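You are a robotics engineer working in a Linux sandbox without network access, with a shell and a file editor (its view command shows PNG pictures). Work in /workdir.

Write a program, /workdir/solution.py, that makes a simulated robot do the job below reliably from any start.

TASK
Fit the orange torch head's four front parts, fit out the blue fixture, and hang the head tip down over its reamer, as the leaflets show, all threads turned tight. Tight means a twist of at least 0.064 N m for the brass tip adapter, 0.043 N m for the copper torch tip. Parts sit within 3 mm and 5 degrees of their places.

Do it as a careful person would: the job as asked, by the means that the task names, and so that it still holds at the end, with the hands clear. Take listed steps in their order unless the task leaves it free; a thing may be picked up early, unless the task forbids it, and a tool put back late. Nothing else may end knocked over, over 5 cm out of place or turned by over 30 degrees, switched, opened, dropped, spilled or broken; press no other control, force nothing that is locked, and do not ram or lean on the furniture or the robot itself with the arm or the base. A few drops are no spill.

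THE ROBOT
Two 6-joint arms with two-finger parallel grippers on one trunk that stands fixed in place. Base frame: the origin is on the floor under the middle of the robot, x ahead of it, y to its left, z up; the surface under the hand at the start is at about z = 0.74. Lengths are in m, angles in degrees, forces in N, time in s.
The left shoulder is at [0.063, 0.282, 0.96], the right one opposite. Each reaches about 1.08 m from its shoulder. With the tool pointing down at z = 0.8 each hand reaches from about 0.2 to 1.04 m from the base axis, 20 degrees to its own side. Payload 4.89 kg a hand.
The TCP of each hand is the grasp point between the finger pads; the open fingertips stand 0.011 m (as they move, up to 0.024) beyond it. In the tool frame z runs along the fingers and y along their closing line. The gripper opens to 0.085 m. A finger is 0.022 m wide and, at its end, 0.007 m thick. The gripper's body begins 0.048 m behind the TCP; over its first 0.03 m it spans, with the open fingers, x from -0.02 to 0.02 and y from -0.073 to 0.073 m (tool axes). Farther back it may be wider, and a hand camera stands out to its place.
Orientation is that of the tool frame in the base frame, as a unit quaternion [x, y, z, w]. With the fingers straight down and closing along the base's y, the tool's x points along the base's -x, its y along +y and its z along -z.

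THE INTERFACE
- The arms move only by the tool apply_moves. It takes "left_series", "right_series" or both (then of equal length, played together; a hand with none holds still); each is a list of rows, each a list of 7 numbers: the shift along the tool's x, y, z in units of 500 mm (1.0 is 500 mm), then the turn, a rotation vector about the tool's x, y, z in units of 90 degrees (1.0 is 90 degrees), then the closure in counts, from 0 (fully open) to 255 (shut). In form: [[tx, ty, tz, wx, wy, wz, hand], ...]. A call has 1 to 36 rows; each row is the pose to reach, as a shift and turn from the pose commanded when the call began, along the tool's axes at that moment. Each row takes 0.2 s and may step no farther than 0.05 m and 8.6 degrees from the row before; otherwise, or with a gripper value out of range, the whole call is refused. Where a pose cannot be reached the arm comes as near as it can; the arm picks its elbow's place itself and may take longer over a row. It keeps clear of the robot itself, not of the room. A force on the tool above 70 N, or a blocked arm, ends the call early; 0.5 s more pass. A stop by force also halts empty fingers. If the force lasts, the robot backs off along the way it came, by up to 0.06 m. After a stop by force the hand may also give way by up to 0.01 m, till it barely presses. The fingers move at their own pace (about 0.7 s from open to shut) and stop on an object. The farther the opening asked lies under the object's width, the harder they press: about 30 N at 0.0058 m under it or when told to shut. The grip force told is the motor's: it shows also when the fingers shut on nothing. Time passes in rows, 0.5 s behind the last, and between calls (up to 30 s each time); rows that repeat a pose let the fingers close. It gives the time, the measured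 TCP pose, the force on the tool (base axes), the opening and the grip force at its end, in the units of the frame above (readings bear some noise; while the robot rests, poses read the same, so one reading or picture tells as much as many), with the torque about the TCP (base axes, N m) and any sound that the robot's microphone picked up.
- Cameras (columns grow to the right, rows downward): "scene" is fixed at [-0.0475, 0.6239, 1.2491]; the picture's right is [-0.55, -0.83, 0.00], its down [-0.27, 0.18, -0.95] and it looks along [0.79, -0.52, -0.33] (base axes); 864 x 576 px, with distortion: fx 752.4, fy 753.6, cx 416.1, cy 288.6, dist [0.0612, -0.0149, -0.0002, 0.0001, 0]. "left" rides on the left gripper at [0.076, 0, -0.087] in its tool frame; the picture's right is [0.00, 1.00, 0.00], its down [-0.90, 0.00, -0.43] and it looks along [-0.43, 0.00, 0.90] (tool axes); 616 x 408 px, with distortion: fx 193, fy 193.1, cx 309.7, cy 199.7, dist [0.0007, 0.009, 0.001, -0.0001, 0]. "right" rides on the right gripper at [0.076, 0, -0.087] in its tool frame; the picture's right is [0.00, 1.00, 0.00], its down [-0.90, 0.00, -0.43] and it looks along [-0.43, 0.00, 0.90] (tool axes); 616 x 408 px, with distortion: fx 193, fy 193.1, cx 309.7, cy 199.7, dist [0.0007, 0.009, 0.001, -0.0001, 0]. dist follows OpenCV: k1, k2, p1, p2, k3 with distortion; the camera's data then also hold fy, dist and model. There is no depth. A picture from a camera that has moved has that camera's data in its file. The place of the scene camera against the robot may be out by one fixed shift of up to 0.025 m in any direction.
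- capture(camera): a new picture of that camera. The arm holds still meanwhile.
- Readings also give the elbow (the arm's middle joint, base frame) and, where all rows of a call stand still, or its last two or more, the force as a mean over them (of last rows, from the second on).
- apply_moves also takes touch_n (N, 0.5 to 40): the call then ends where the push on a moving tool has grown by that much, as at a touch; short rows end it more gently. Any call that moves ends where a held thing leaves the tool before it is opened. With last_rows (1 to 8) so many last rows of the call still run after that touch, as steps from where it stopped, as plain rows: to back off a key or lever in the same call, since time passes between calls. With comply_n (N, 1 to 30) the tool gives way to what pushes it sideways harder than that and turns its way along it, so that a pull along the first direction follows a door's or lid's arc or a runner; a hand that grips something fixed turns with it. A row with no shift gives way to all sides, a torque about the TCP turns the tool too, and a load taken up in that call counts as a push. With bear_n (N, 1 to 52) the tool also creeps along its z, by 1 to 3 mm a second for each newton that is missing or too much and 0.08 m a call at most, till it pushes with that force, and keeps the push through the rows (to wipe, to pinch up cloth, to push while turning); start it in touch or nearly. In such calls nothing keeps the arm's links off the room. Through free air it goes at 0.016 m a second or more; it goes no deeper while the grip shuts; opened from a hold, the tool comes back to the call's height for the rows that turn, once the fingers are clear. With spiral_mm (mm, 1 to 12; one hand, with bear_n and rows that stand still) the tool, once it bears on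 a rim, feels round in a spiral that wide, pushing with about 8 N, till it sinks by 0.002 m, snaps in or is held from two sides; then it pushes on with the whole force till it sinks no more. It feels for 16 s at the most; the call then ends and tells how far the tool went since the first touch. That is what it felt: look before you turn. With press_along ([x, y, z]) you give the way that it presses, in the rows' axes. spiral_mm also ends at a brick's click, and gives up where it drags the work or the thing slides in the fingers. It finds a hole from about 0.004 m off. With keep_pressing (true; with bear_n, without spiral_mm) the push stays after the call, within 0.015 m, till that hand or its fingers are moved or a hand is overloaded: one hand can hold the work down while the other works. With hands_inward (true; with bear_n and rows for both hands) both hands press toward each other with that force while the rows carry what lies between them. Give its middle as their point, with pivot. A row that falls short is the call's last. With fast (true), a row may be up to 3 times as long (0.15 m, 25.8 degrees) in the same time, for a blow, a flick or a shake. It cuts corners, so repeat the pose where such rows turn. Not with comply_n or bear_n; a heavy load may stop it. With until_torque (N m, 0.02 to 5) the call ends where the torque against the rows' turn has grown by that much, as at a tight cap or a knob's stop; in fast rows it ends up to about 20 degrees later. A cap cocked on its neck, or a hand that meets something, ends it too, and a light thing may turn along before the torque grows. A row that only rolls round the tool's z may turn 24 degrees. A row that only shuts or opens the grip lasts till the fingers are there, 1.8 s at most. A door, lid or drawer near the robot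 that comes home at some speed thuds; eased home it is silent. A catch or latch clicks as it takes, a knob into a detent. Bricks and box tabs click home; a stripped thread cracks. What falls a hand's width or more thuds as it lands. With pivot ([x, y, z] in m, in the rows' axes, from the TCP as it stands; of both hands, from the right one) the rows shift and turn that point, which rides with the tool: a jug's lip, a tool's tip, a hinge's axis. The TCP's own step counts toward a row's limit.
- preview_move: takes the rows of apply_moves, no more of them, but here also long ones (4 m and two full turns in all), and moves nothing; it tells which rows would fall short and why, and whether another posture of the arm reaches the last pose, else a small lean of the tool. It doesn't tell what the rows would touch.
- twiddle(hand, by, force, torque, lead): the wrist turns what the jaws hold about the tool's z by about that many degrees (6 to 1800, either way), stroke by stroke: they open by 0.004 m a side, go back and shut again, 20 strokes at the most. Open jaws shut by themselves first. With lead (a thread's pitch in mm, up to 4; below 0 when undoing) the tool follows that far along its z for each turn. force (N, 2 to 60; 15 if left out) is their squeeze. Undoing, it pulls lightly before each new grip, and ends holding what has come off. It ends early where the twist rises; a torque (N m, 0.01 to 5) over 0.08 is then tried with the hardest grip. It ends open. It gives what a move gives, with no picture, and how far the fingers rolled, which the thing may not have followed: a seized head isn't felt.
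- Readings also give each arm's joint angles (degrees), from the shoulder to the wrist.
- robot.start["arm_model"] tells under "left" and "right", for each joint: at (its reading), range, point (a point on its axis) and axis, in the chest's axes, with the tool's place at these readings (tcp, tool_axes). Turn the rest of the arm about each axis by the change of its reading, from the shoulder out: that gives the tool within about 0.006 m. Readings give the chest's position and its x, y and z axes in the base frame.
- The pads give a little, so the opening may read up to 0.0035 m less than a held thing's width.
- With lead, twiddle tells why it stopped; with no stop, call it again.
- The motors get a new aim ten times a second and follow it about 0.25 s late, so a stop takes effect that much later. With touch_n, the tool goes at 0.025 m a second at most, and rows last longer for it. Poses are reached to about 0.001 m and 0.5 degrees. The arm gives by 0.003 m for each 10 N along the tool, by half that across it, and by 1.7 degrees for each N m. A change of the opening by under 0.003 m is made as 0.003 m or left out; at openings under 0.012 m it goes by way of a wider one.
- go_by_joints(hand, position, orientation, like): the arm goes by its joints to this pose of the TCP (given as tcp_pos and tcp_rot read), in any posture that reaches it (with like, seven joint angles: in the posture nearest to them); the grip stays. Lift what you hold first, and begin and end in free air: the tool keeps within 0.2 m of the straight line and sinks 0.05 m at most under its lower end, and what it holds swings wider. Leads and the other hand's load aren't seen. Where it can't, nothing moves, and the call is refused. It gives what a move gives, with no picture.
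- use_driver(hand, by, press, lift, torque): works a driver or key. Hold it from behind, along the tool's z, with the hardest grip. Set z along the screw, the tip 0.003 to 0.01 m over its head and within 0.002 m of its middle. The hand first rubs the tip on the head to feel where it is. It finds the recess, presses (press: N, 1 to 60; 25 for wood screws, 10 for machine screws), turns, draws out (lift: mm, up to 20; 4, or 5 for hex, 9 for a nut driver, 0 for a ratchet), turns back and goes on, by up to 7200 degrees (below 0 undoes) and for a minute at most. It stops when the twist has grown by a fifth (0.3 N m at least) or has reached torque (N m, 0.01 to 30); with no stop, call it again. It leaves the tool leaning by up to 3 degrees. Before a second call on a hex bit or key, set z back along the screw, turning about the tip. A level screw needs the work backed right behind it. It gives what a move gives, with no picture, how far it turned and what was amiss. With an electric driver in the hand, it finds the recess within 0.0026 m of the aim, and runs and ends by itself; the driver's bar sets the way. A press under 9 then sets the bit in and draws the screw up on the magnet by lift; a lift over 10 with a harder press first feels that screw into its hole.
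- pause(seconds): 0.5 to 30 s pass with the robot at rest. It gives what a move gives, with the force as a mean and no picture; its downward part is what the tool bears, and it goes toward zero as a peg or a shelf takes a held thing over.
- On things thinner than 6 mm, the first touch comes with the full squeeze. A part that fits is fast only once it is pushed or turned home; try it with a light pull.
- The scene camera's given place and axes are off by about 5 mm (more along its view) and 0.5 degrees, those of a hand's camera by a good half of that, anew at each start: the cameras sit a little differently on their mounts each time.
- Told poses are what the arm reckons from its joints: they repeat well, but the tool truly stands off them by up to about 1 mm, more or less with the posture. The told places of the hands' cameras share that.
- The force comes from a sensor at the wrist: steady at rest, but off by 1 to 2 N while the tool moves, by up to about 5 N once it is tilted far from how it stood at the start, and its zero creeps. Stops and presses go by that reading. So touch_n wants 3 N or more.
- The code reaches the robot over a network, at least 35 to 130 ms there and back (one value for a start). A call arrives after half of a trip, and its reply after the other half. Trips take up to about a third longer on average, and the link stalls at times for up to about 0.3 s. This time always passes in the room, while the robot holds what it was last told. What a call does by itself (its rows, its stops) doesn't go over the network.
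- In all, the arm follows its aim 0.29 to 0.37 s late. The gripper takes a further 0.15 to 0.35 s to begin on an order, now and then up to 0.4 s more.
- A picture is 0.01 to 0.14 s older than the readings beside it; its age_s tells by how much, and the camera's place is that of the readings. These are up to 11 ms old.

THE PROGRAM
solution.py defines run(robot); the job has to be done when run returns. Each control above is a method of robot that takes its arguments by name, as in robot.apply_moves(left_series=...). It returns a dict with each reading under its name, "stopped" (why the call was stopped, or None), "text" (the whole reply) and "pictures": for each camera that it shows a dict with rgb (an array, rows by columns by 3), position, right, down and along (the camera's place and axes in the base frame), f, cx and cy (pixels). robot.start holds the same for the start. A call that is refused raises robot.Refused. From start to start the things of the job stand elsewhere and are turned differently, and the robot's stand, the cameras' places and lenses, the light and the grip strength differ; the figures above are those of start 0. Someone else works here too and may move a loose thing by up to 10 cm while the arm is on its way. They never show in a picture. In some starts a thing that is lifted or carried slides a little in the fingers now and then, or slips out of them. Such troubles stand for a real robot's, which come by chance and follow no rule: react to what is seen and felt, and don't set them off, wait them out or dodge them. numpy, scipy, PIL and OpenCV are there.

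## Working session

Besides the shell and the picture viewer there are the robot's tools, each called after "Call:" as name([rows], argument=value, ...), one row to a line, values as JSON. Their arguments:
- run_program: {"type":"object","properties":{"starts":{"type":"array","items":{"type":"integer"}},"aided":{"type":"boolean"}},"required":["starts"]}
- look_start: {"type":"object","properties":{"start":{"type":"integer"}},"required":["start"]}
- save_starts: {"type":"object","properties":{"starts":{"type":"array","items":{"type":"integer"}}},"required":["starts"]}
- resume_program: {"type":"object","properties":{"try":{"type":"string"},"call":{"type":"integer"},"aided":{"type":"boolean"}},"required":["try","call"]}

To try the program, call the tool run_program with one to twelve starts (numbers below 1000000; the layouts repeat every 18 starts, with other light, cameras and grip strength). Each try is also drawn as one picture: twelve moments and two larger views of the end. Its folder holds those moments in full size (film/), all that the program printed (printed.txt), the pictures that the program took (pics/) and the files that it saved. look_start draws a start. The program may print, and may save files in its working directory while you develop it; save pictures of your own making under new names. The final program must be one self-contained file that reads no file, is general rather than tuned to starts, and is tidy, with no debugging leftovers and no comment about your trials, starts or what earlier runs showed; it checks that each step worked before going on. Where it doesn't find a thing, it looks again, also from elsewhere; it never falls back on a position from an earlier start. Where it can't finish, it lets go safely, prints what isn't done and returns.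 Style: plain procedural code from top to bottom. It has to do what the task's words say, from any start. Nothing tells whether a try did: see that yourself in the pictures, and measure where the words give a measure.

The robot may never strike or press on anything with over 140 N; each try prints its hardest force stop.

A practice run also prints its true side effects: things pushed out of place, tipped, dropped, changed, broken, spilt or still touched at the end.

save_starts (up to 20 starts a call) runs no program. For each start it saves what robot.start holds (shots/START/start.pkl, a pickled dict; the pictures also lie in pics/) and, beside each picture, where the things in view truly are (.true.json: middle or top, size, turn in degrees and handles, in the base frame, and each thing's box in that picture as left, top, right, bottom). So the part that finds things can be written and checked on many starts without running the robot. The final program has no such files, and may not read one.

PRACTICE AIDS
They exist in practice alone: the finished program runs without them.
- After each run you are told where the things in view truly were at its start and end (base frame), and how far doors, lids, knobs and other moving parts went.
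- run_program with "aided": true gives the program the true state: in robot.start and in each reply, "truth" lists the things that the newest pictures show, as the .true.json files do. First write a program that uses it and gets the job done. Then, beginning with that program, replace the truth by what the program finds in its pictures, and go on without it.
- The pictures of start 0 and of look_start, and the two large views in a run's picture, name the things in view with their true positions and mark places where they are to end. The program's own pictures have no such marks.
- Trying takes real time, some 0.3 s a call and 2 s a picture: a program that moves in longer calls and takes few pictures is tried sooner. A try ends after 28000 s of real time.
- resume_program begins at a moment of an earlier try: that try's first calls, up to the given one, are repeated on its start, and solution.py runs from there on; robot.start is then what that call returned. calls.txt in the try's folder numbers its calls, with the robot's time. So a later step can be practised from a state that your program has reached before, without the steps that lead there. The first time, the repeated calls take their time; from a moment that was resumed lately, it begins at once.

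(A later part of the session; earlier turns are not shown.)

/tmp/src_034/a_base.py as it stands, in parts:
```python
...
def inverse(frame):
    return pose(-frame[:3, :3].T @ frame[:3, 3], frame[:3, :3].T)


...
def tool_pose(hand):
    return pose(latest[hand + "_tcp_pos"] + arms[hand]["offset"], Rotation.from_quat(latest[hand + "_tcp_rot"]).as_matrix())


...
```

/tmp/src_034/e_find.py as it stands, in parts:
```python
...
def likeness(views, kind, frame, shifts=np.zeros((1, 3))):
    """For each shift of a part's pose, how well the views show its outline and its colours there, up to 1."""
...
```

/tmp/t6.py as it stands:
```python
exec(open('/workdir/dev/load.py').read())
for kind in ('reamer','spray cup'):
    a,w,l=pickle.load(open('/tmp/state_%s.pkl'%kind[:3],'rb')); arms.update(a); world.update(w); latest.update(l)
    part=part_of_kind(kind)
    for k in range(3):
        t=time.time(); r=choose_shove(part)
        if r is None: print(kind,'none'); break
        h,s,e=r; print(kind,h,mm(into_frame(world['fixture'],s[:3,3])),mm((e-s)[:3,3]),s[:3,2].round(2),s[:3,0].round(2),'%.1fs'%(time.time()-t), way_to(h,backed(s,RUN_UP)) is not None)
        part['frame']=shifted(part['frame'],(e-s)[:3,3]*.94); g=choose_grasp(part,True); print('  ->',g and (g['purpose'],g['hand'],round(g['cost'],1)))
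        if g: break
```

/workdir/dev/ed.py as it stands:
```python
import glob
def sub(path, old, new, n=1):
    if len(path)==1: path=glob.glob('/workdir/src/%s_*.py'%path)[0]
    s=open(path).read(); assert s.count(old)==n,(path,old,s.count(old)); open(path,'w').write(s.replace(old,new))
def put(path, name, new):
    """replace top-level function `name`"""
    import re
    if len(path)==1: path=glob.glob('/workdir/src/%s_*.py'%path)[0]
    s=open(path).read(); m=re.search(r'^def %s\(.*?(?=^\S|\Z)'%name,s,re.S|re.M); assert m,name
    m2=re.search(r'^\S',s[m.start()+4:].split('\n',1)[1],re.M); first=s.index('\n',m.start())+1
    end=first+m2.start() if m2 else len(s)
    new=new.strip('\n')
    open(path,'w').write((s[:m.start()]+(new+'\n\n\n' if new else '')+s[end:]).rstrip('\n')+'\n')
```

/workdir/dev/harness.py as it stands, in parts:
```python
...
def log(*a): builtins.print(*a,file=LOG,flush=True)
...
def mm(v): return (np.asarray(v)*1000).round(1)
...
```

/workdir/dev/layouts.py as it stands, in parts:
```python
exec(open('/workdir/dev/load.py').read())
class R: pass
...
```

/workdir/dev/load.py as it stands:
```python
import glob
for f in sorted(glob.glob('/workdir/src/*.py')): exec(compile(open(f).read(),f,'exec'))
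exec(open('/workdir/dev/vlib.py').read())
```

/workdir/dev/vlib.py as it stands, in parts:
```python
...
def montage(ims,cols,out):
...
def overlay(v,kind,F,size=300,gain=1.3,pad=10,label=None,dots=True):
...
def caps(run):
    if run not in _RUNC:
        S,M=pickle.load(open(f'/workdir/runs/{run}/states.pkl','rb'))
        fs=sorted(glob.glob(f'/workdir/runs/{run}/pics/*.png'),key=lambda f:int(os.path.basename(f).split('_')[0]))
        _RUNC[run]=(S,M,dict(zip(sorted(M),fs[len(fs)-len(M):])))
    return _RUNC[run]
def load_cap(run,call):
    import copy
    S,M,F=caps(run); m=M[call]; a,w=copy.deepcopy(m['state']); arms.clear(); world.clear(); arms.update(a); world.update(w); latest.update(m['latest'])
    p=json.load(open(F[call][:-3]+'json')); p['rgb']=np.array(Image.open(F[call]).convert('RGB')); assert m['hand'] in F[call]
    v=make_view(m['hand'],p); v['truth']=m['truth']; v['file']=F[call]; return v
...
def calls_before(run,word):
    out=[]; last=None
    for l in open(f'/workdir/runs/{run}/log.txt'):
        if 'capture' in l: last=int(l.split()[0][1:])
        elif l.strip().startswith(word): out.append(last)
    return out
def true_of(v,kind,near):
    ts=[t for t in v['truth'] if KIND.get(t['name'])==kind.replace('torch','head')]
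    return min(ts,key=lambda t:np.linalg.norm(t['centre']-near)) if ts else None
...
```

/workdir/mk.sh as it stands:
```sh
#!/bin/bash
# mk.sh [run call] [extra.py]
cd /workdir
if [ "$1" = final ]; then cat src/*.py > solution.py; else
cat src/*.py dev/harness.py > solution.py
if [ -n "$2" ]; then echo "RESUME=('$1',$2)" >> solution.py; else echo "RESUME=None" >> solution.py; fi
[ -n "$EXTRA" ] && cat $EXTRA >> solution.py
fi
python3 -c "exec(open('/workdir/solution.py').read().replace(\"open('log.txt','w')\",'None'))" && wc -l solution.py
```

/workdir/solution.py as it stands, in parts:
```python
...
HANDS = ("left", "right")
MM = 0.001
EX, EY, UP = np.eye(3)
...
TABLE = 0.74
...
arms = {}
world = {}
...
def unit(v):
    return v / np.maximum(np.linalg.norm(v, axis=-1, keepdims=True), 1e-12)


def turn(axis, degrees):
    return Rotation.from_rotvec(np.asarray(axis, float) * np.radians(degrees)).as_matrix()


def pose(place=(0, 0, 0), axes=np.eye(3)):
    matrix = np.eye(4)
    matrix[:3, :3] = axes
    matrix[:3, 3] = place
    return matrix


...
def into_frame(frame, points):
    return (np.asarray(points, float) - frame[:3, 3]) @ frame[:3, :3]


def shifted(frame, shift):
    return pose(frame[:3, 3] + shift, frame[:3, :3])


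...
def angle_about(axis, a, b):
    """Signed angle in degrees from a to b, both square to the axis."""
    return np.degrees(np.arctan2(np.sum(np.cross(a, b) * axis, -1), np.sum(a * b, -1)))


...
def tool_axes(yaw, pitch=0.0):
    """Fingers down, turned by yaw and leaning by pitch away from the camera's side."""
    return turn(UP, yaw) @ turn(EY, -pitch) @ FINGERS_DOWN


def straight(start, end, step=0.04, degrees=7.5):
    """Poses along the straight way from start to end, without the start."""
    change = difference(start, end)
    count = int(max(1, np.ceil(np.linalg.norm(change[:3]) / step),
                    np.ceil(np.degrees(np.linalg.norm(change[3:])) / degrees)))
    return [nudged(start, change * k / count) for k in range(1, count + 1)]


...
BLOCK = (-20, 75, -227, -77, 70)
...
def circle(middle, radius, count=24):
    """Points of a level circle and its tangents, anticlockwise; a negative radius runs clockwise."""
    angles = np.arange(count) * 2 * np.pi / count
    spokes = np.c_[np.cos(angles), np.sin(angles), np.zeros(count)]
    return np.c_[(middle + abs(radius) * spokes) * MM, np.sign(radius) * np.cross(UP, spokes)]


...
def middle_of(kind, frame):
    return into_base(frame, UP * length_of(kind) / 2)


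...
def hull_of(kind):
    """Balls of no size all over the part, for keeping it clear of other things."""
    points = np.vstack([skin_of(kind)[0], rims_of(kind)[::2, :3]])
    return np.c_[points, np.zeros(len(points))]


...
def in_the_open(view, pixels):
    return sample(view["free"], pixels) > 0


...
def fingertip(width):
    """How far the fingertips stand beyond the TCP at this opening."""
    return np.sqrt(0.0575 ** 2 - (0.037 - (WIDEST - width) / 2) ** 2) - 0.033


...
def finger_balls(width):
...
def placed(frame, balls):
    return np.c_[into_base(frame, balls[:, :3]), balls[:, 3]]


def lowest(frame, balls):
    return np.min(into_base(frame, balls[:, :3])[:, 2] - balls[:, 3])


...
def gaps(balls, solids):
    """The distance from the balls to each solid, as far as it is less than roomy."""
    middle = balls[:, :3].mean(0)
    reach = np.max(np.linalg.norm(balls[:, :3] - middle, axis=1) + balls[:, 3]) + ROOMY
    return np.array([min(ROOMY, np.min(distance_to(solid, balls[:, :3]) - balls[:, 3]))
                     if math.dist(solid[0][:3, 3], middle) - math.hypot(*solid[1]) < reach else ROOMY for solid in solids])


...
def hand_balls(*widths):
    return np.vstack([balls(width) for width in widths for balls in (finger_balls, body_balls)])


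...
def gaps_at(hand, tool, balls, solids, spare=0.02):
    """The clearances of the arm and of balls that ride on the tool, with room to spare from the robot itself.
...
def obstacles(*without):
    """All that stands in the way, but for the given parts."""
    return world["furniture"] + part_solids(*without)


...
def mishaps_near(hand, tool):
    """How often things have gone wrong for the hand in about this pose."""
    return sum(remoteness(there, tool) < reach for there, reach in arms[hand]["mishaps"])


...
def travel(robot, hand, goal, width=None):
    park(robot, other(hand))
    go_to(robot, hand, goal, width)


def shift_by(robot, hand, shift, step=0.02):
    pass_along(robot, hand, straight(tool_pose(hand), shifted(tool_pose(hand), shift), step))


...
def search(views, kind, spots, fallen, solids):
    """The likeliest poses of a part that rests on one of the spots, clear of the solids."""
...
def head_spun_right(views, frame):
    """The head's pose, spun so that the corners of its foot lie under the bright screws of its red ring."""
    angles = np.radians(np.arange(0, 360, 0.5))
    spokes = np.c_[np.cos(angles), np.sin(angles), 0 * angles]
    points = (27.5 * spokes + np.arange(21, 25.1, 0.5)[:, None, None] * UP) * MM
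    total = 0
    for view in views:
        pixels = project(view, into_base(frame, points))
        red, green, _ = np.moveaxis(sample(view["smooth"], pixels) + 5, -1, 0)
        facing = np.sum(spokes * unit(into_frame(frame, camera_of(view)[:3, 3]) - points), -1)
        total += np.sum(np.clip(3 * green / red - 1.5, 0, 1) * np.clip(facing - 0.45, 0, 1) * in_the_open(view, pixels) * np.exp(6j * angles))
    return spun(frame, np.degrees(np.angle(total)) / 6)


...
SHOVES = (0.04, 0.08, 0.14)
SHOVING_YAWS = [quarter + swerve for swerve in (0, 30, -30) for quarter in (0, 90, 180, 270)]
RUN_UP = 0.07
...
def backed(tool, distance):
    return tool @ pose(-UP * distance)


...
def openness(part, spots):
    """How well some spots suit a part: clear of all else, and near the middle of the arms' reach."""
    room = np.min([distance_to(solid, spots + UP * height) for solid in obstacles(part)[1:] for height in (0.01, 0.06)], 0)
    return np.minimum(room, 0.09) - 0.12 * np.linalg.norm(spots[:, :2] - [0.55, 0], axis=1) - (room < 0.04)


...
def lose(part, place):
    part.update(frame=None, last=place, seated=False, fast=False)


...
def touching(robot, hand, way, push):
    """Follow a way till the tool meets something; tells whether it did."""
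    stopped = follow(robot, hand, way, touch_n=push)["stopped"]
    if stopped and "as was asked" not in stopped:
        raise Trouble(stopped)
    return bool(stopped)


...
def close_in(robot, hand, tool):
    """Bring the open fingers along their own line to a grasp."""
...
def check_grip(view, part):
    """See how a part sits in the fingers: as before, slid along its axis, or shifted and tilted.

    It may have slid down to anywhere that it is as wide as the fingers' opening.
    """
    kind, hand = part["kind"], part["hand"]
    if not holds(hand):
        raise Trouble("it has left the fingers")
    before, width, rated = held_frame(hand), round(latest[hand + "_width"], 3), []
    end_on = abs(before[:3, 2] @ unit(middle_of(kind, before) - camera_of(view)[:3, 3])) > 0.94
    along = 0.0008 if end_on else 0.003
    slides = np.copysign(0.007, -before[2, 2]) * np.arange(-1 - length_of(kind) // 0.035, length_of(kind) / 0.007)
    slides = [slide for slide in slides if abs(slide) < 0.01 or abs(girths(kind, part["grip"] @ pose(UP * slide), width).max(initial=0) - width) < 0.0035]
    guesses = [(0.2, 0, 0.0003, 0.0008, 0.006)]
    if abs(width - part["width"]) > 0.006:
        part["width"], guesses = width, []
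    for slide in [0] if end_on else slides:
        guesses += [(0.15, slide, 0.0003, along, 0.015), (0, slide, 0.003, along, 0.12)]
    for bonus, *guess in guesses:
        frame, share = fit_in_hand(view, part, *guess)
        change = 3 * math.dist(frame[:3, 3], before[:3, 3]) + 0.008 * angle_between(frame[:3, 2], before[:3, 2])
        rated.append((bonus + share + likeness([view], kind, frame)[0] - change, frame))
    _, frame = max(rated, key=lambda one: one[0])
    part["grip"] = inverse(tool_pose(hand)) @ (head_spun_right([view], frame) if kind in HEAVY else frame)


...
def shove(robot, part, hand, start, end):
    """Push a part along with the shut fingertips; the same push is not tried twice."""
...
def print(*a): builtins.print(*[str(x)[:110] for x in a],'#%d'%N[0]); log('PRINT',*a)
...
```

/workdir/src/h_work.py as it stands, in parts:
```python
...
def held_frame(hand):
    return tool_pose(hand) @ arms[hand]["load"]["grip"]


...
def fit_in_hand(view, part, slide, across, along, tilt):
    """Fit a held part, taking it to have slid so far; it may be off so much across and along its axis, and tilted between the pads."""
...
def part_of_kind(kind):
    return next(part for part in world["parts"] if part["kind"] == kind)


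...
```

```bash
cd /workdir && cat > /tmp/e9.py <<'EOF'
exec(open('/workdir/dev/ed.py').read())
put('g','choose_shove','''def fingers_for_shove(part, spot, shifts, tall):
    """A hand, and its pose over a spot, from which its shut fingers can go through these shifts; None if there is none."""
    heading, everything, others = angle_about(UP, EX, shifts[-1]), obstacles(), obstacles(part)
    for height, hinge, yaw, hand in itertools.product((0.004, 0.019), (0 * EX, EY, -EY, EX, -EX), SHOVING_YAWS, HANDS):
        start = backed(pose(spot, turn(hinge, 20) @ tool_axes(heading + yaw)), fingertip(0))
        start = shifted(start, UP * (spot[2] + height - lowest(start, finger_balls(0))))
        clearances = (gaps_at(hand, backed(shifted(start, shift), back), hand_balls(0), others if shift.any() else everything).min()
                      for shift in shifts for back in (0, RUN_UP))
        if height < tall - 0.003 and not mishaps_near(hand, start) and all(clearance > 0.002 for clearance in clearances):
            return hand, start
    return None


def choose_shove(part):
    """How to push a loose part toward more room: the hand, its pose at the start, and the shift; None if there is no way."""
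    hull, solids = placed(part["frame"], hull_of(part["kind"])), obstacles(part)
    foot, apart = np.r_[middle_of(part["kind"], part["frame"])[:2], hull[:, 2].min()], gaps(hull, solids)
    if foot[2] > TABLE + BLOCK[4] * MM + 0.01 or apart.min() < -0.004:
        return None
    ways = np.vstack([circle(np.zeros(3), length / MM)[:, :3] for length in SHOVES])
    ways = ways[into_frame(world["fixture"], foot + ways)[:, 0] > -0.17]
    gains = sum(openness(part, foot + ways + UP * level) for level in (0, 0.05, 0.1)) - 0.1 * np.linalg.norm(ways, axis=1)
    for way in ways[np.argsort(-gains)]:
        shifts = np.linspace(0 * way, way, 8)
        if all(np.all(gaps(placed(pose(shift), hull), solids) > np.minimum(apart - 0.003, 0)) for shift in shifts):
            behind = foot + unit(way) * (np.min((hull[:, :3] - foot) @ unit(way)) - 0.016)
            fingers = fingers_for_shove(part, behind, shifts, np.ptp(hull[:, 2]))
            if fingers is not None:
                return *fingers, way
    return None
''')
put('h','shove','''def shove(robot, part, hand, start, way):
    """Push a part along with the shut fingertips; the same push is not tried twice."""
    arms[hand]["mishaps"].append((start, 0.02))
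    travel(robot, hand, backed(start, RUN_UP), 0)
    lose(part, middle_of(part["kind"], part["frame"]) + way)
    close_in(robot, hand, start)
    touching(robot, hand, straight(start, shifted(start, way), 0.004), 10)
    shift_by(robot, hand, -0.006 * unit(way) - RUN_UP * start[:3, 2], 0.012)
''')
sub('e','''        total += np.sum(np.clip(3 * green / red - 1.5, 0, 1) * np.clip(facing - 0.45, 0, 1) * in_the_open(view, pixels) * np.exp(6j * angles))
''','''        weights = np.clip(facing - 0.45, 0, 1) * in_the_open(view, pixels)
        total += np.sum(np.clip(3 * green / red - 1.5, 0, 1) * weights * np.exp(6j * angles))
''')
sub('h','''    slides = [slide for slide in slides if abs(slide) < 0.01 or abs(girths''','''    slides = [slide for slide in slides
              if abs(slide) < 0.01 or abs(girths''')
EOF
python3 /tmp/e9.py && sed -i 's/h,s,e=r;/h,s,w=r; e=shifted(s,w);/' /tmp/t6.py && cat >> /tmp/t6.py <<'EOF'
part['frame']=shifted(part['frame'],[-.42,0,0]); print('edge',choose_shove(part) is None)
part['frame']=shifted(part['frame'],[-.2,0,0]); print('beyond',choose_shove(part))
EOF
python3 /tmp/t6.py && ./mk.sh final && python3 - <<'EOF'
import ast,re,collections
src=open('/workdir/solution.py').read(); t=ast.parse(src)
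loads=collections.Counter(n.id for n in ast.walk(t) if isinstance(n,ast.Name) and isinstance(n.ctx,ast.Load))
top=[n.name for n in t.body if isinstance(n,(ast.FunctionDef,ast.ClassDef))]+[x.id for n in t.body if isinstance(n,ast.Assign) for g in n.targets for x in ast.walk(g) if isinstance(x,ast.Name)]
print('unused top:',[n for n in top if not loads[n]], 'dups',[k for k,v in collections.Counter(n.name for n in t.body if isinstance(n,ast.FunctionDef)).items() if v>1])
import builtins
known=set(top)|set(dir(builtins))|{'np','cv2','math','functools','itertools','ndimage','Rotation'}
for f in t.body:
    if isinstance(f,ast.FunctionDef):
        st={n.id for n in ast.walk(f) if isinstance(n,ast.Name) and isinstance(n.ctx,ast.Store)}|{a.arg for a in ast.walk(f) if isinstance(a,ast.arg)}|{h.name for h in ast.walk(f) if isinstance(h,ast.ExceptHandler) and h.name}
        ld={n.id for n in ast.walk(f) if isinstance(n,ast.Name) and isinstance(n.ctx,ast.Load)}
        if st-ld-{'_'}: print(f.name,'unused',st-ld-{'_'})
        if ld-st-known: print(f.name,'UNDEFINED',ld-st-known)
print([l for l in src.split('\n') if re.search(r'truth|\bopen\(|pickle|trial|debug|TODO|HARNESS|sleep',l)])
EOF
```

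```text
reamer left [85.2 29.7 45.5] [ 56.6 -56.6   0. ] [-0.34  0.   -0.94] [-0.66  0.71  0.24] 0.4s True
  -> ('stand', 'left', np.float64(16.1))
spray cup right [ 103.5 -129.5   45. ] [   0. -140.    0.] [ 0.    0.34 -0.94] [-0.87 -0.47 -0.17] 20.2s True
  -> ('lay', 'right', np.float64(20.4))
edge True
beyond None
2119 solution.py
unused top: ['run'] dups []
facing_robot unused {'part'}
[]
```

```bash
cd /workdir && cp solution.py /tmp/final_v1.py && cp -r src /tmp/src_v1 && md5sum solution.py
```

```text
825a582465c0e40415abf06d71a110e2  solution.py
```

Call:
run_program(starts=[140,141,142,143,144,145])

```text
start 140: the program ran to its end; ended at 963 s after 356 calls; force stops 0; side effects: none; picture: runs/040_start140/film.png
truly, at the start (base frame, m): reamer middle [0.773, 0.278, 0.753], turned 63.0 degrees; head rest middle [0.696, -0.351, 0.8], turned 82.0 degrees; small oil flask middle [0.79, -0.365, 0.786], turned 41.0 degrees; yellow spatter cup middle [0.65, -0.465, 0.757], turned -169.0 degrees; silver reserve nozzle middle [0.58, -0.181, 0.776], turned -159.0 degrees; silver reserve nozzle middle [0.877, -0.44, 0.776], turned 106.0 degrees; silver reserve nozzle middle [0.639, -0.026, 0.776], turned -177.0 degrees; orange torch head middle [0.775, 0.135, 0.853], turned -90.0 degrees; brass spray cup middle [0.907, -0.146, 0.753], turned 65.0 degrees; brass tip adapter middle [1.002, 0.051, 0.756], turned -4.0 degrees; white gas diffuser middle [0.567, 0.286, 0.751], turned -103.0 degrees; copper torch tip middle [0.825, 0.363, 0.754], turned -81.0 degrees; copper torch nozzle middle [0.737, 0.404, 0.776], turned 59.0 degrees
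truly, at the end (base frame, m): reamer middle [0.8, 0.015, 0.832], turned -140.0 degrees; head rest middle [0.8, 0.015, 0.87], turned 96.0 degrees; small oil flask middle [0.822, -0.151, 0.802], turned 56.0 degrees; yellow spatter cup middle [0.732, -0.152, 0.773], turned 89.0 degrees; silver reserve nozzle middle [0.714, -0.069, 0.792], turned 155.0 degrees; silver reserve nozzle middle [0.714, -0.012, 0.792], turned 165.0 degrees; silver reserve nozzle middle [0.715, 0.044, 0.792], turned 168.0 degrees; orange torch head middle [0.8, 0.014, 1.005], turned 2.0 degrees; brass spray cup middle [0.8, -0.062, 0.823], turned 94.0 degrees; copper torch nozzle middle [0.8, 0.014, 0.894], turned -179.0 degrees
All done.

start 141: the program ran to its end; ended at 937 s after 350 calls; force stops 0; side effects: none; picture: runs/040_start141/film.png
truly, at the start (base frame, m): reamer middle [0.583, 0.15, 0.759], turned 66.0 degrees; head rest middle [0.739, -0.245, 0.8], turned -6.0 degrees; small oil flask middle [0.465, -0.375, 0.786], turned -37.0 degrees; yellow spatter cup middle [0.483, -0.265, 0.757], turned 126.0 degrees; silver reserve nozzle middle [0.666, -0.431, 0.776], turned 20.0 degrees; silver reserve nozzle middle [0.731, -0.496, 0.776], turned 64.0 degrees; silver reserve nozzle middle [0.555, -0.505, 0.776], turned -33.0 degrees; orange torch head middle [0.625, 0.035, 0.853], turned -90.0 degrees; brass spray cup middle [0.744, -0.17, 0.753], turned -153.0 degrees; brass tip adapter middle [0.496, 0.076, 0.756], turned 136.0 degrees; white gas diffuser middle [0.635, 0.215, 0.751], turned -98.0 degrees; copper torch tip middle [0.711, 0.235, 0.745], turned -75.0 degrees; copper torch nozzle middle [0.647, 0.308, 0.776], turned 17.0 degrees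; torch head leaflet middle [0.881, 0.205, 0.873], turned -89.0 degrees; fixture leaflet middle [0.926, -0.384, 0.873], turned -96.0 degrees
truly, at the end (base frame, m): reamer middle [0.65, -0.085, 0.832], turned 36.0 degrees; head rest middle [0.65, -0.085, 0.87], turned 8.0 degrees; small oil flask middle [0.672, -0.25, 0.802], turned -37.0 degrees; yellow spatter cup middle [0.582, -0.251, 0.773], turned 90.0 degrees; silver reserve nozzle middle [0.565, -0.055, 0.792], turned 48.0 degrees; silver reserve nozzle middle [0.565, -0.168, 0.792], turned 20.0 degrees; silver reserve nozzle middle [0.565, -0.111, 0.792], turned 12.0 degrees; orange torch head middle [0.649, -0.084, 1.005], turned -42.0 degrees; brass spray cup middle [0.65, -0.162, 0.823], turned -108.0 degrees; copper torch nozzle middle [0.649, -0.084, 0.894], turned 28.0 degrees
All done.

start 142: the program ran to its end; ended at 893 s after 330 calls; force stops 0; side effects: none; picture: runs/040_start142/film.png
truly, at the start (base frame, m): reamer middle [0.797, 0.187, 0.759], turned 52.0 degrees; head rest middle [0.545, -0.296, 0.8], turned -10.0 degrees; small oil flask middle [0.778, -0.441, 0.786], turned -108.0 degrees; yellow spatter cup middle [0.548, -0.422, 0.757], turned 97.0 degrees; silver reserve nozzle middle [0.537, -0.491, 0.776], turned 146.0 degrees; silver reserve nozzle middle [0.58, -0.201, 0.776], turned -108.0 degrees; silver reserve nozzle middle [0.826, -0.279, 0.776], turned 137.0 degrees; orange torch head middle [0.725, 0.085, 0.853], turned -90.0 degrees; brass spray cup middle [0.627, -0.396, 0.753], turned -79.0 degrees; brass tip adapter middle [0.566, 0.034, 0.756], turned -113.0 degrees; white gas diffuser middle [0.652, 0.26, 0.751], turned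 -152.0 degrees; copper torch tip middle [0.78, 0.275, 0.766], turned -90.0 degrees; copper torch nozzle middle [0.7, 0.417, 0.776], turned 43.0 degrees; torch head leaflet middle [1.014, 0.239, 0.873], turned -72.0 degrees
truly, at the end (base frame, m): reamer middle [0.75, -0.035, 0.832], turned 96.0 degrees; head rest middle [0.75, -0.036, 0.87], turned 4.0 degrees; small oil flask middle [0.771, -0.2, 0.802], turned -93.0 degrees; yellow spatter cup middle [0.682, -0.202, 0.773], turned 90.0 degrees; silver reserve nozzle middle [0.665, -0.119, 0.792], turned -169.0 degrees; silver reserve nozzle middle [0.664, -0.005, 0.792], turned -93.0 degrees; silver reserve nozzle middle [0.665, -0.062, 0.792], turned -179.0 degrees; orange torch head middle [0.75, -0.035, 1.005], turned -13.0 degrees; brass spray cup middle [0.75, -0.112, 0.823], turned -34.0 degrees; copper torch nozzle middle [0.75, -0.035, 0.894], turned -134.0 degrees
spray cup: it is no longer where it was
All done.

start 143: the program ran to its end; ended at 1279 s after 579 calls; force stops 0; side effects: none; picture: runs/040_start143/film.png
truly, at the start (base frame, m): reamer middle [0.78, 0.199, 0.759], turned -13.0 degrees; head rest middle [0.823, -0.313, 0.8], turned -66.0 degrees; small oil flask middle [0.622, -0.474, 0.786], turned -5.0 degrees; yellow spatter cup middle [0.623, -0.301, 0.757], turned 28.0 degrees; silver reserve nozzle middle [0.715, -0.325, 0.776], turned 84.0 degrees; silver reserve nozzle middle [0.549, -0.052, 0.776], turned 177.0 degrees; silver reserve nozzle middle [0.598, -0.035, 0.776], turned -148.0 degrees; orange torch head middle [0.725, 0.135, 0.853], turned -90.0 degrees; brass spray cup middle [0.548, -0.32, 0.753], turned -132.0 degrees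; brass tip adapter middle [0.888, 0.067, 0.756], turned 24.0 degrees; white gas diffuser middle [0.603, 0.05, 0.751], turned 0.0 degrees; copper torch tip middle [0.786, 0.365, 0.754], turned 0.0 degrees; copper torch nozzle middle [0.633, 0.257, 0.776], turned 114.0 degrees; fixture leaflet middle [1.031, -0.272, 0.873], turned -85.0 degrees
truly, at the end (base frame, m): reamer middle [0.75, 0.015, 0.832], turned -28.0 degrees; head rest middle [0.75, 0.015, 0.87], turned -53.0 degrees; small oil flask middle [0.772, -0.15, 0.802], turned -50.0 degrees; yellow spatter cup middle [0.682, -0.152, 0.773], turned -90.0 degrees; silver reserve nozzle middle [0.665, -0.069, 0.792], turned 126.0 degrees; silver reserve nozzle middle [0.665, -0.012, 0.792], turned -39.0 degrees; silver reserve nozzle middle [0.665, 0.045, 0.792], turned -162.0 degrees; orange torch head middle [0.751, 0.015, 1.005], turned 1.0 degrees; brass spray cup middle [0.75, -0.062, 0.823], turned -146.0 degrees; copper torch nozzle middle [0.751, 0.015, 0.894], turned 155.0 degrees
adapter: it would not go onto its seat
spray cup: it is no longer where it was
flask: stopped in row 9 (right hand): the held thing left the tool; the commanded pose is now the measured one
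reserve: stopped in row 11 (left hand): the held thing left the tool; the commanded pose is now the measured one
reserve: the reserve is not on its seat
All done.

start 144: the program ran to its end; ended at 868 s after 326 calls; force stops 0; side effects: none; picture: runs/040_start144/film.png
truly, at the start (base frame, m): reamer middle [0.761, 0.333, 0.759], turned -47.0 degrees; head rest middle [0.625, -0.253, 0.8], turned 15.0 degrees; small oil flask middle [0.772, -0.245, 0.786], turned 35.0 degrees; yellow spatter cup middle [0.635, -0.097, 0.757], turned -88.0 degrees; silver reserve nozzle middle [0.655, -0.439, 0.776], turned -92.0 degrees; silver reserve nozzle middle [0.581, -0.033, 0.776], turned 162.0 degrees; silver reserve nozzle middle [0.847, -0.381, 0.776], turned 159.0 degrees; orange torch head middle [0.775, 0.185, 0.853], turned -90.0 degrees; brass spray cup middle [0.597, 0.1, 0.753], turned -115.0 degrees; brass tip adapter middle [0.664, 0.083, 0.756], turned 158.0 degrees; white gas diffuser middle [0.87, 0.283, 0.751], turned 155.0 degrees; copper torch tip middle [0.83, 0.375, 0.766], turned -90.0 degrees; copper torch nozzle middle [0.672, 0.211, 0.776], turned -141.0 degrees; fixture leaflet middle [1.029, -0.234, 0.873], turned -80.0 degrees
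truly, at the end (base frame, m): reamer middle [0.8, 0.065, 0.832], turned -62.0 degrees; head rest middle [0.8, 0.065, 0.87], turned 44.0 degrees; small oil flask middle [0.822, -0.101, 0.802], turned 50.0 degrees; yellow spatter cup middle [0.732, -0.102, 0.773], turned -90.0 degrees; silver reserve nozzle middle [0.715, -0.019, 0.792], turned -47.0 degrees; silver reserve nozzle middle [0.716, 0.095, 0.792], turned 147.0 degrees; silver reserve nozzle middle [0.715, 0.038, 0.792], turned -156.0 degrees; orange torch head middle [0.801, 0.065, 1.005], turned 2.0 degrees; brass spray cup middle [0.8, -0.012, 0.823], turned -69.0 degrees; copper torch nozzle middle [0.801, 0.065, 0.894], turned 35.0 degrees
All done.

start 145: the program ran to its end; ended at 902 s after 349 calls; force stops 0; side effects: none; picture: runs/040_start145/film.png
truly, at the start (base frame, m): reamer middle [0.73, 0.275, 0.763], turned -90.0 degrees; head rest middle [0.578, -0.268, 0.8], turned -155.0 degrees; small oil flask middle [0.665, -0.278, 0.786], turned 146.0 degrees; yellow spatter cup middle [0.641, -0.518, 0.757], turned 178.0 degrees; silver reserve nozzle middle [0.803, -0.125, 0.776], turned 89.0 degrees; silver reserve nozzle middle [0.628, -0.393, 0.776], turned -90.0 degrees; silver reserve nozzle middle [0.508, -0.266, 0.776], turned 64.0 degrees; orange torch head middle [0.616, 0.334, 0.766], turned 161.0 degrees; brass spray cup middle [0.529, -0.148, 0.753], turned -155.0 degrees; brass tip adapter middle [0.531, 0.171, 0.756], turned 11.0 degrees; white gas diffuser middle [0.526, 0.331, 0.751], turned 173.0 degrees; copper torch tip middle [0.73, 0.325, 0.766], turned -90.0 degrees; copper torch nozzle middle [0.597, 0.385, 0.776], turned 89.0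 degrees; torch head leaflet middle [0.95, 0.252, 0.873], turned -71.0 degrees
truly, at the end (base frame, m): reamer middle [0.7, 0.015, 0.832], turned -105.0 degrees; head rest middle [0.7, 0.015, 0.87], turned -125.0 degrees; small oil flask middle [0.721, -0.15, 0.802], turned 162.0 degrees; yellow spatter cup middle [0.632, -0.151, 0.773], turned 90.0 degrees; silver reserve nozzle middle [0.615, -0.012, 0.792], turned 133.0 degrees; silver reserve nozzle middle [0.615, 0.044, 0.792], turned -60.0 degrees; silver reserve nozzle middle [0.615, -0.069, 0.792], turned 109.0 degrees; orange torch head middle [0.701, 0.014, 1.005], turned 108.0 degrees; brass spray cup middle [0.7, -0.062, 0.823], turned -111.0 degrees; copper torch nozzle middle [0.701, 0.014, 0.894], turned 136.0 degrees
All done.
```

```bash
cd /workdir && ls runs/040_start143 && head -5 runs/040_start143/calls.txt | cut -c1-250 && grep -n -i "twiddle" runs/040_start143/calls.txt | cut -c1-330; cat runs/040_start143/printed.txt
```

```text
calls.txt
film
film.png
pics
printed.txt
solution.py
1 0.9 s apply_moves
2 2.2 s apply_moves
3 7.0 s apply_moves
4 10.4 s apply_moves
5 10.5 s capture
231:231 384.9 s twiddle
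239:239 456.7 s twiddle
240:240 468.2 s twiddle
288:288 568.0 s twiddle
297:297 640.3 s twiddle
298:298 652.2 s twiddle
adapter: it would not go onto its seat
spray cup: it is no longer where it was
flask: stopped in row 9 (right hand): the held thing left the tool; the commanded pose is now the measured one
reserve: stopped in row 11 (left hand): the held thing left the tool; the commanded pose is now the measured one
reserve: the reserve is not on its seat
All done.
```

View /workdir/runs/040_start143/film.png

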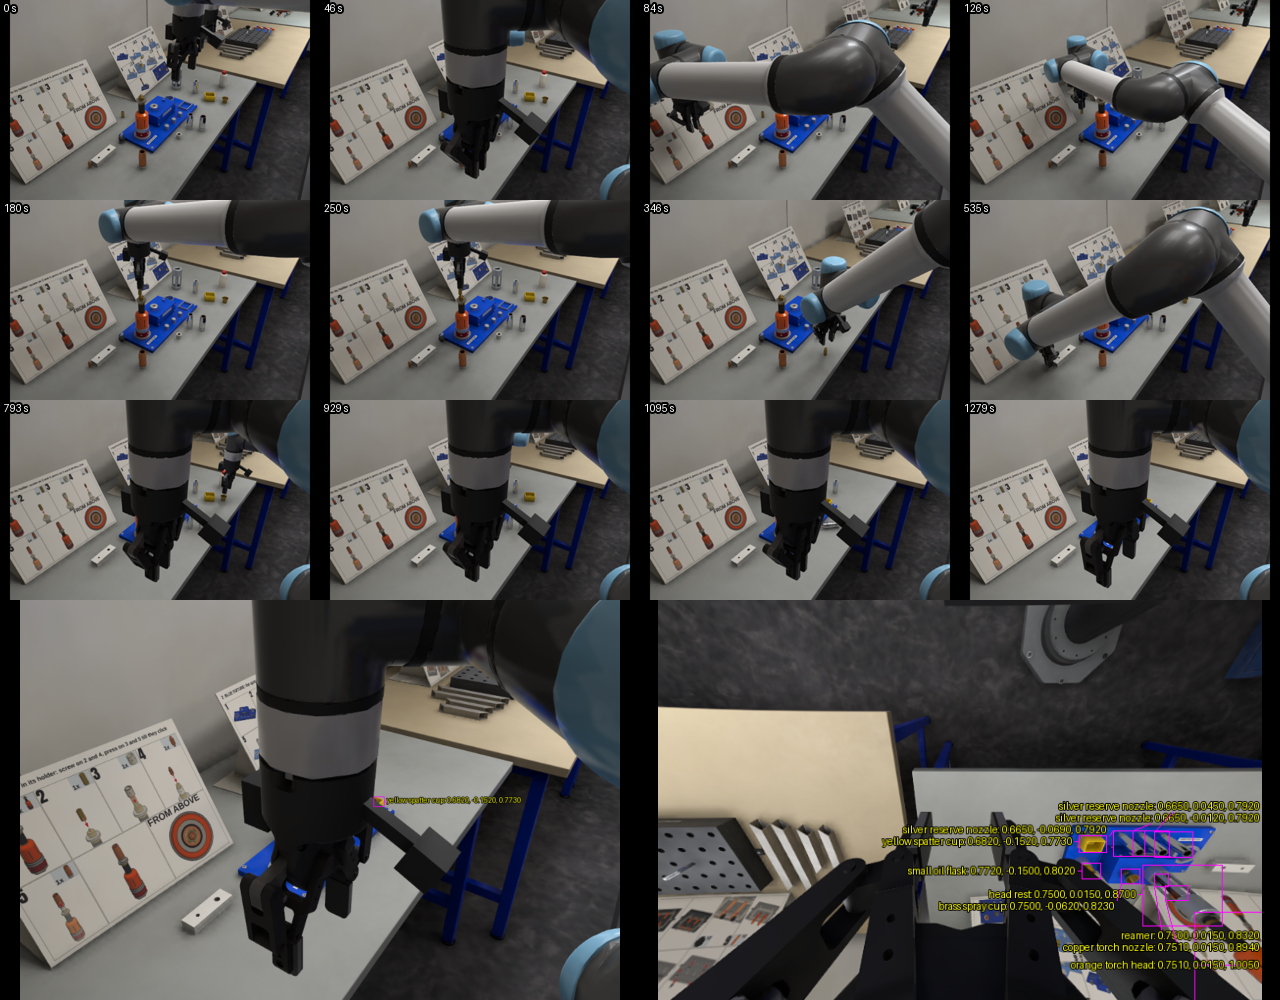

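```bash
cd /workdir && grep -h "inhand adapter" runs/03[0-7]*/log.txt | grep ERR | sed 's/.*ERR//' | awk '{gsub(/[\[\]]/," "); printf "%s/%s ", $1,$3}'; echo; cat > /tmp/t9.py <<'EOF'
exec(open('/workdir/dev/load.py').read())
run='037_start69'; ims=[]
cs=calls_before(run,'inhand adapter'); S,M,F=caps(run); allc=sorted(M)
for c in [allc[allc.index(cs[0])-1],cs[0],cs[1],cs[-1]]:
    v=load_cap(run,c); p=part_of_kind('adapter'); ims.append(overlay(v,'adapter',held_frame('left'),size=260,pad=22,label=str(c)))
    if c==cs[0]:
        for g in [(0,0.0003,0.0008,0.006),(0,0.0003,.003,.015),(0,.003,.003,.12),(.007,.003,.003,.12),(-.007,.003,.003,.12)]:
            f,s=fit_in_hand(v,p,*g); print(g,mm((inverse(tool_pose('left'))@f)[:3,3]),round(s,2),likeness([v],'adapter',f).round(2),mm(middle_of('adapter',f)-true_of(v,'adapter',f[:3,3])['centre']))
fs=sorted(glob.glob('/workdir/runs/040_start143/pics/*.png'),key=lambda f:int(os.path.basename(f).split('_')[0]))
calls=[int(l.split()[0]) for l in open('/workdir/runs/040_start143/calls.txt') if 'capture' in l]; fs=fs[len(fs)-len(calls):]
print([c for c in calls if 40<c<240])
gap=next(i for i in range(len(calls)) if calls[i+1]-calls[i]>15)
for i in (gap-1,gap,gap+1,max(i for i,c in enumerate(calls) if c<231)):
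    ims.append(Image.open(fs[i]).convert('RGB').crop((268,200,352,284)).resize((260,260),Image.BICUBIC))
montage(ims,4,'/tmp/m.png')
EOF
python3 /tmp/t9.py
```

```text
-0.3/0.4 0.5/0.3 -0.4/4.6 1.4/-0.3 0.8/0.7 -0.6/-2. 1./0.2 -0.1/-1. -1.6/-0.9 0.3/0.6 0.9/0.3 0.1/0.9 1.3/0.2 0.8/0.5 0.4/-0.2 -0.9/-0.7 0.4/-0.2 0.3/0.9 1.4/-0.2 1.7/-2.1 -2.2/3.2 -1.3/3.2 -1.5/3.6 -1.9/2.7 -0.6/2.4 0.9/-0.2 0.1/0.9 0.6/0.1 
(0, 0.0003, 0.0008, 0.006) [-0.3 -0.  34.5] 0.94 [0.22] [ 0.1  0.9 -0.3]
(0, 0.0003, 0.003, 0.015) [-0.4 -0.  34.6] 0.95 [0.22] [ 0.2  0.9 -0.4]
(0, 0.003, 0.003, 0.12) [-0.1 -0.1 33.9] 0.95 [0.31] [-0.3  0.8  0.3]
(0.007, 0.003, 0.003, 0.12) [ 1.5 -0.1 31. ] 0.93 [0.48] [-2.2  0.3  3.2]
(-0.007, 0.003, 0.003, 0.12) [-1.9 -0.  37. ] 0.88 [0.22] [ 1.8  1.4 -2.8]
[41, 43, 45, 47, 49, 54, 57, 80, 121, 210, 212, 218, 225, 228, 235]
(1040, 520)
```

View /tmp/m.png

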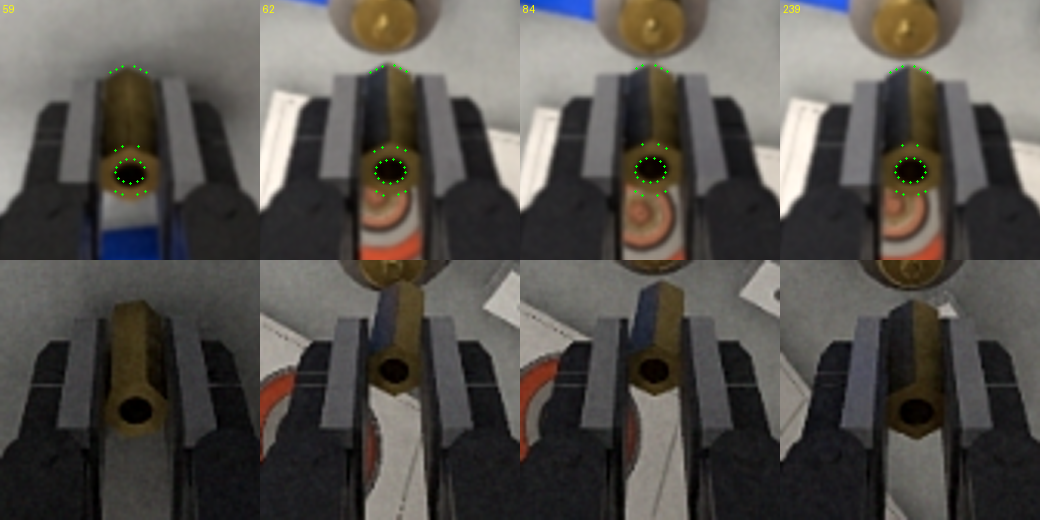

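```bash
cd /workdir && python3 - <<'EOF'
import glob,re,numpy as np
n=0;hi=0
for f in sorted(glob.glob('runs/02[5-9]*/log.txt')+glob.glob('runs/03*/log.txt')):
    for l in open(f):
        m=re.match(r'  inhand (.*?) \[(.*?)\] lean (\S+) side \S+ -> \[(.*?)\] lean (\S+) side \S+ shares (\S+) (\S+)(.*)',l)
        if not m: continue
        n+=1; a=np.array(m[2].split(),float); b=np.array(m[4].split(),float); s0,s1=float(m[6]),float(m[7]); hi+=s0>=.85
        if s0>=.85 and np.linalg.norm(a-b)>2: print(f[5:17],m[1],(b-a).round(1),'dlean %.1f'%(float(m[5])-float(m[3])),s0,s1,m[8].split('ERR')[-1][:22] if 'ERR' in m[8] else '')
print(n,hi)
EOF
```

```text
032_start126 spatter cup [0.3 0.2 2.6] dlean 0.0 0.87 0.91 
037_start66/ spray cup [-0.3 -2.1  0.1] dlean 0.1 0.88 0.93  [0.4 1.5 0.3] true ti
037_start69/ adapter [ 1.9  0.  -3.3] dlean -1.9 0.94 0.95  [-2.2  0.3  3.2] true
039_start68/ spray cup [-1.8  0.4  4. ] dlean 3.5 0.93 0.94  [-0.9  0.5 -3.5] true
771 90
```

```bash
cd /workdir && cat > /tmp/e10.py <<'EOF'
exec(open('/workdir/dev/ed.py').read())
sub('h','''        rated.append((bonus + share + likeness([view], kind, frame)[0] - change, frame))
''','''        rated.append((bonus + share + likeness([view], kind, frame)[0] - change, frame))
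        if len(rated) == 1 and share > 0.9 and change < 0.01:
            break
''')
EOF
python3 /tmp/e10.py && cat > /tmp/t10.py <<'EOF'
exec(open('/workdir/dev/load.py').read())
for run,kind in (('037_start69','adapter'),('039_start68','spray cup')):
    for c in calls_before(run,'inhand '+kind)[:1 if kind=='adapter' else 9]:
        v=load_cap(run,c); p=part_of_kind(kind); check_grip(v,p); F=held_frame(p['hand']); t=true_of(v,kind,F[:3,3])
        if t: print(run,c,mm(middle_of(kind,F)-t['centre']))
EOF
python3 /tmp/t10.py && ./mk.sh final && cp solution.py /tmp/final_v2.py && md5sum solution.py && diff /tmp/final_v1.py solution.py
```

```text
037_start69 62 [ 0.1  0.9 -0.3]
039_start68 316 [-0.8  0.3  0.9]
039_start68 332 [ 0.5  1.2 -0.3]
039_start68 346 [-1.1  0.3 -1.2]
039_start68 381 [ 0.   1.9 -0.7]
039_start68 394 [ 0.5  0.7 -0. ]
2121 solution.py
33ccf815b455b9b2e46282aca507c4e0  solution.py
1762a1763,1764
>         if len(rated) == 1 and share > 0.9 and change < 0.01:
>             break
```

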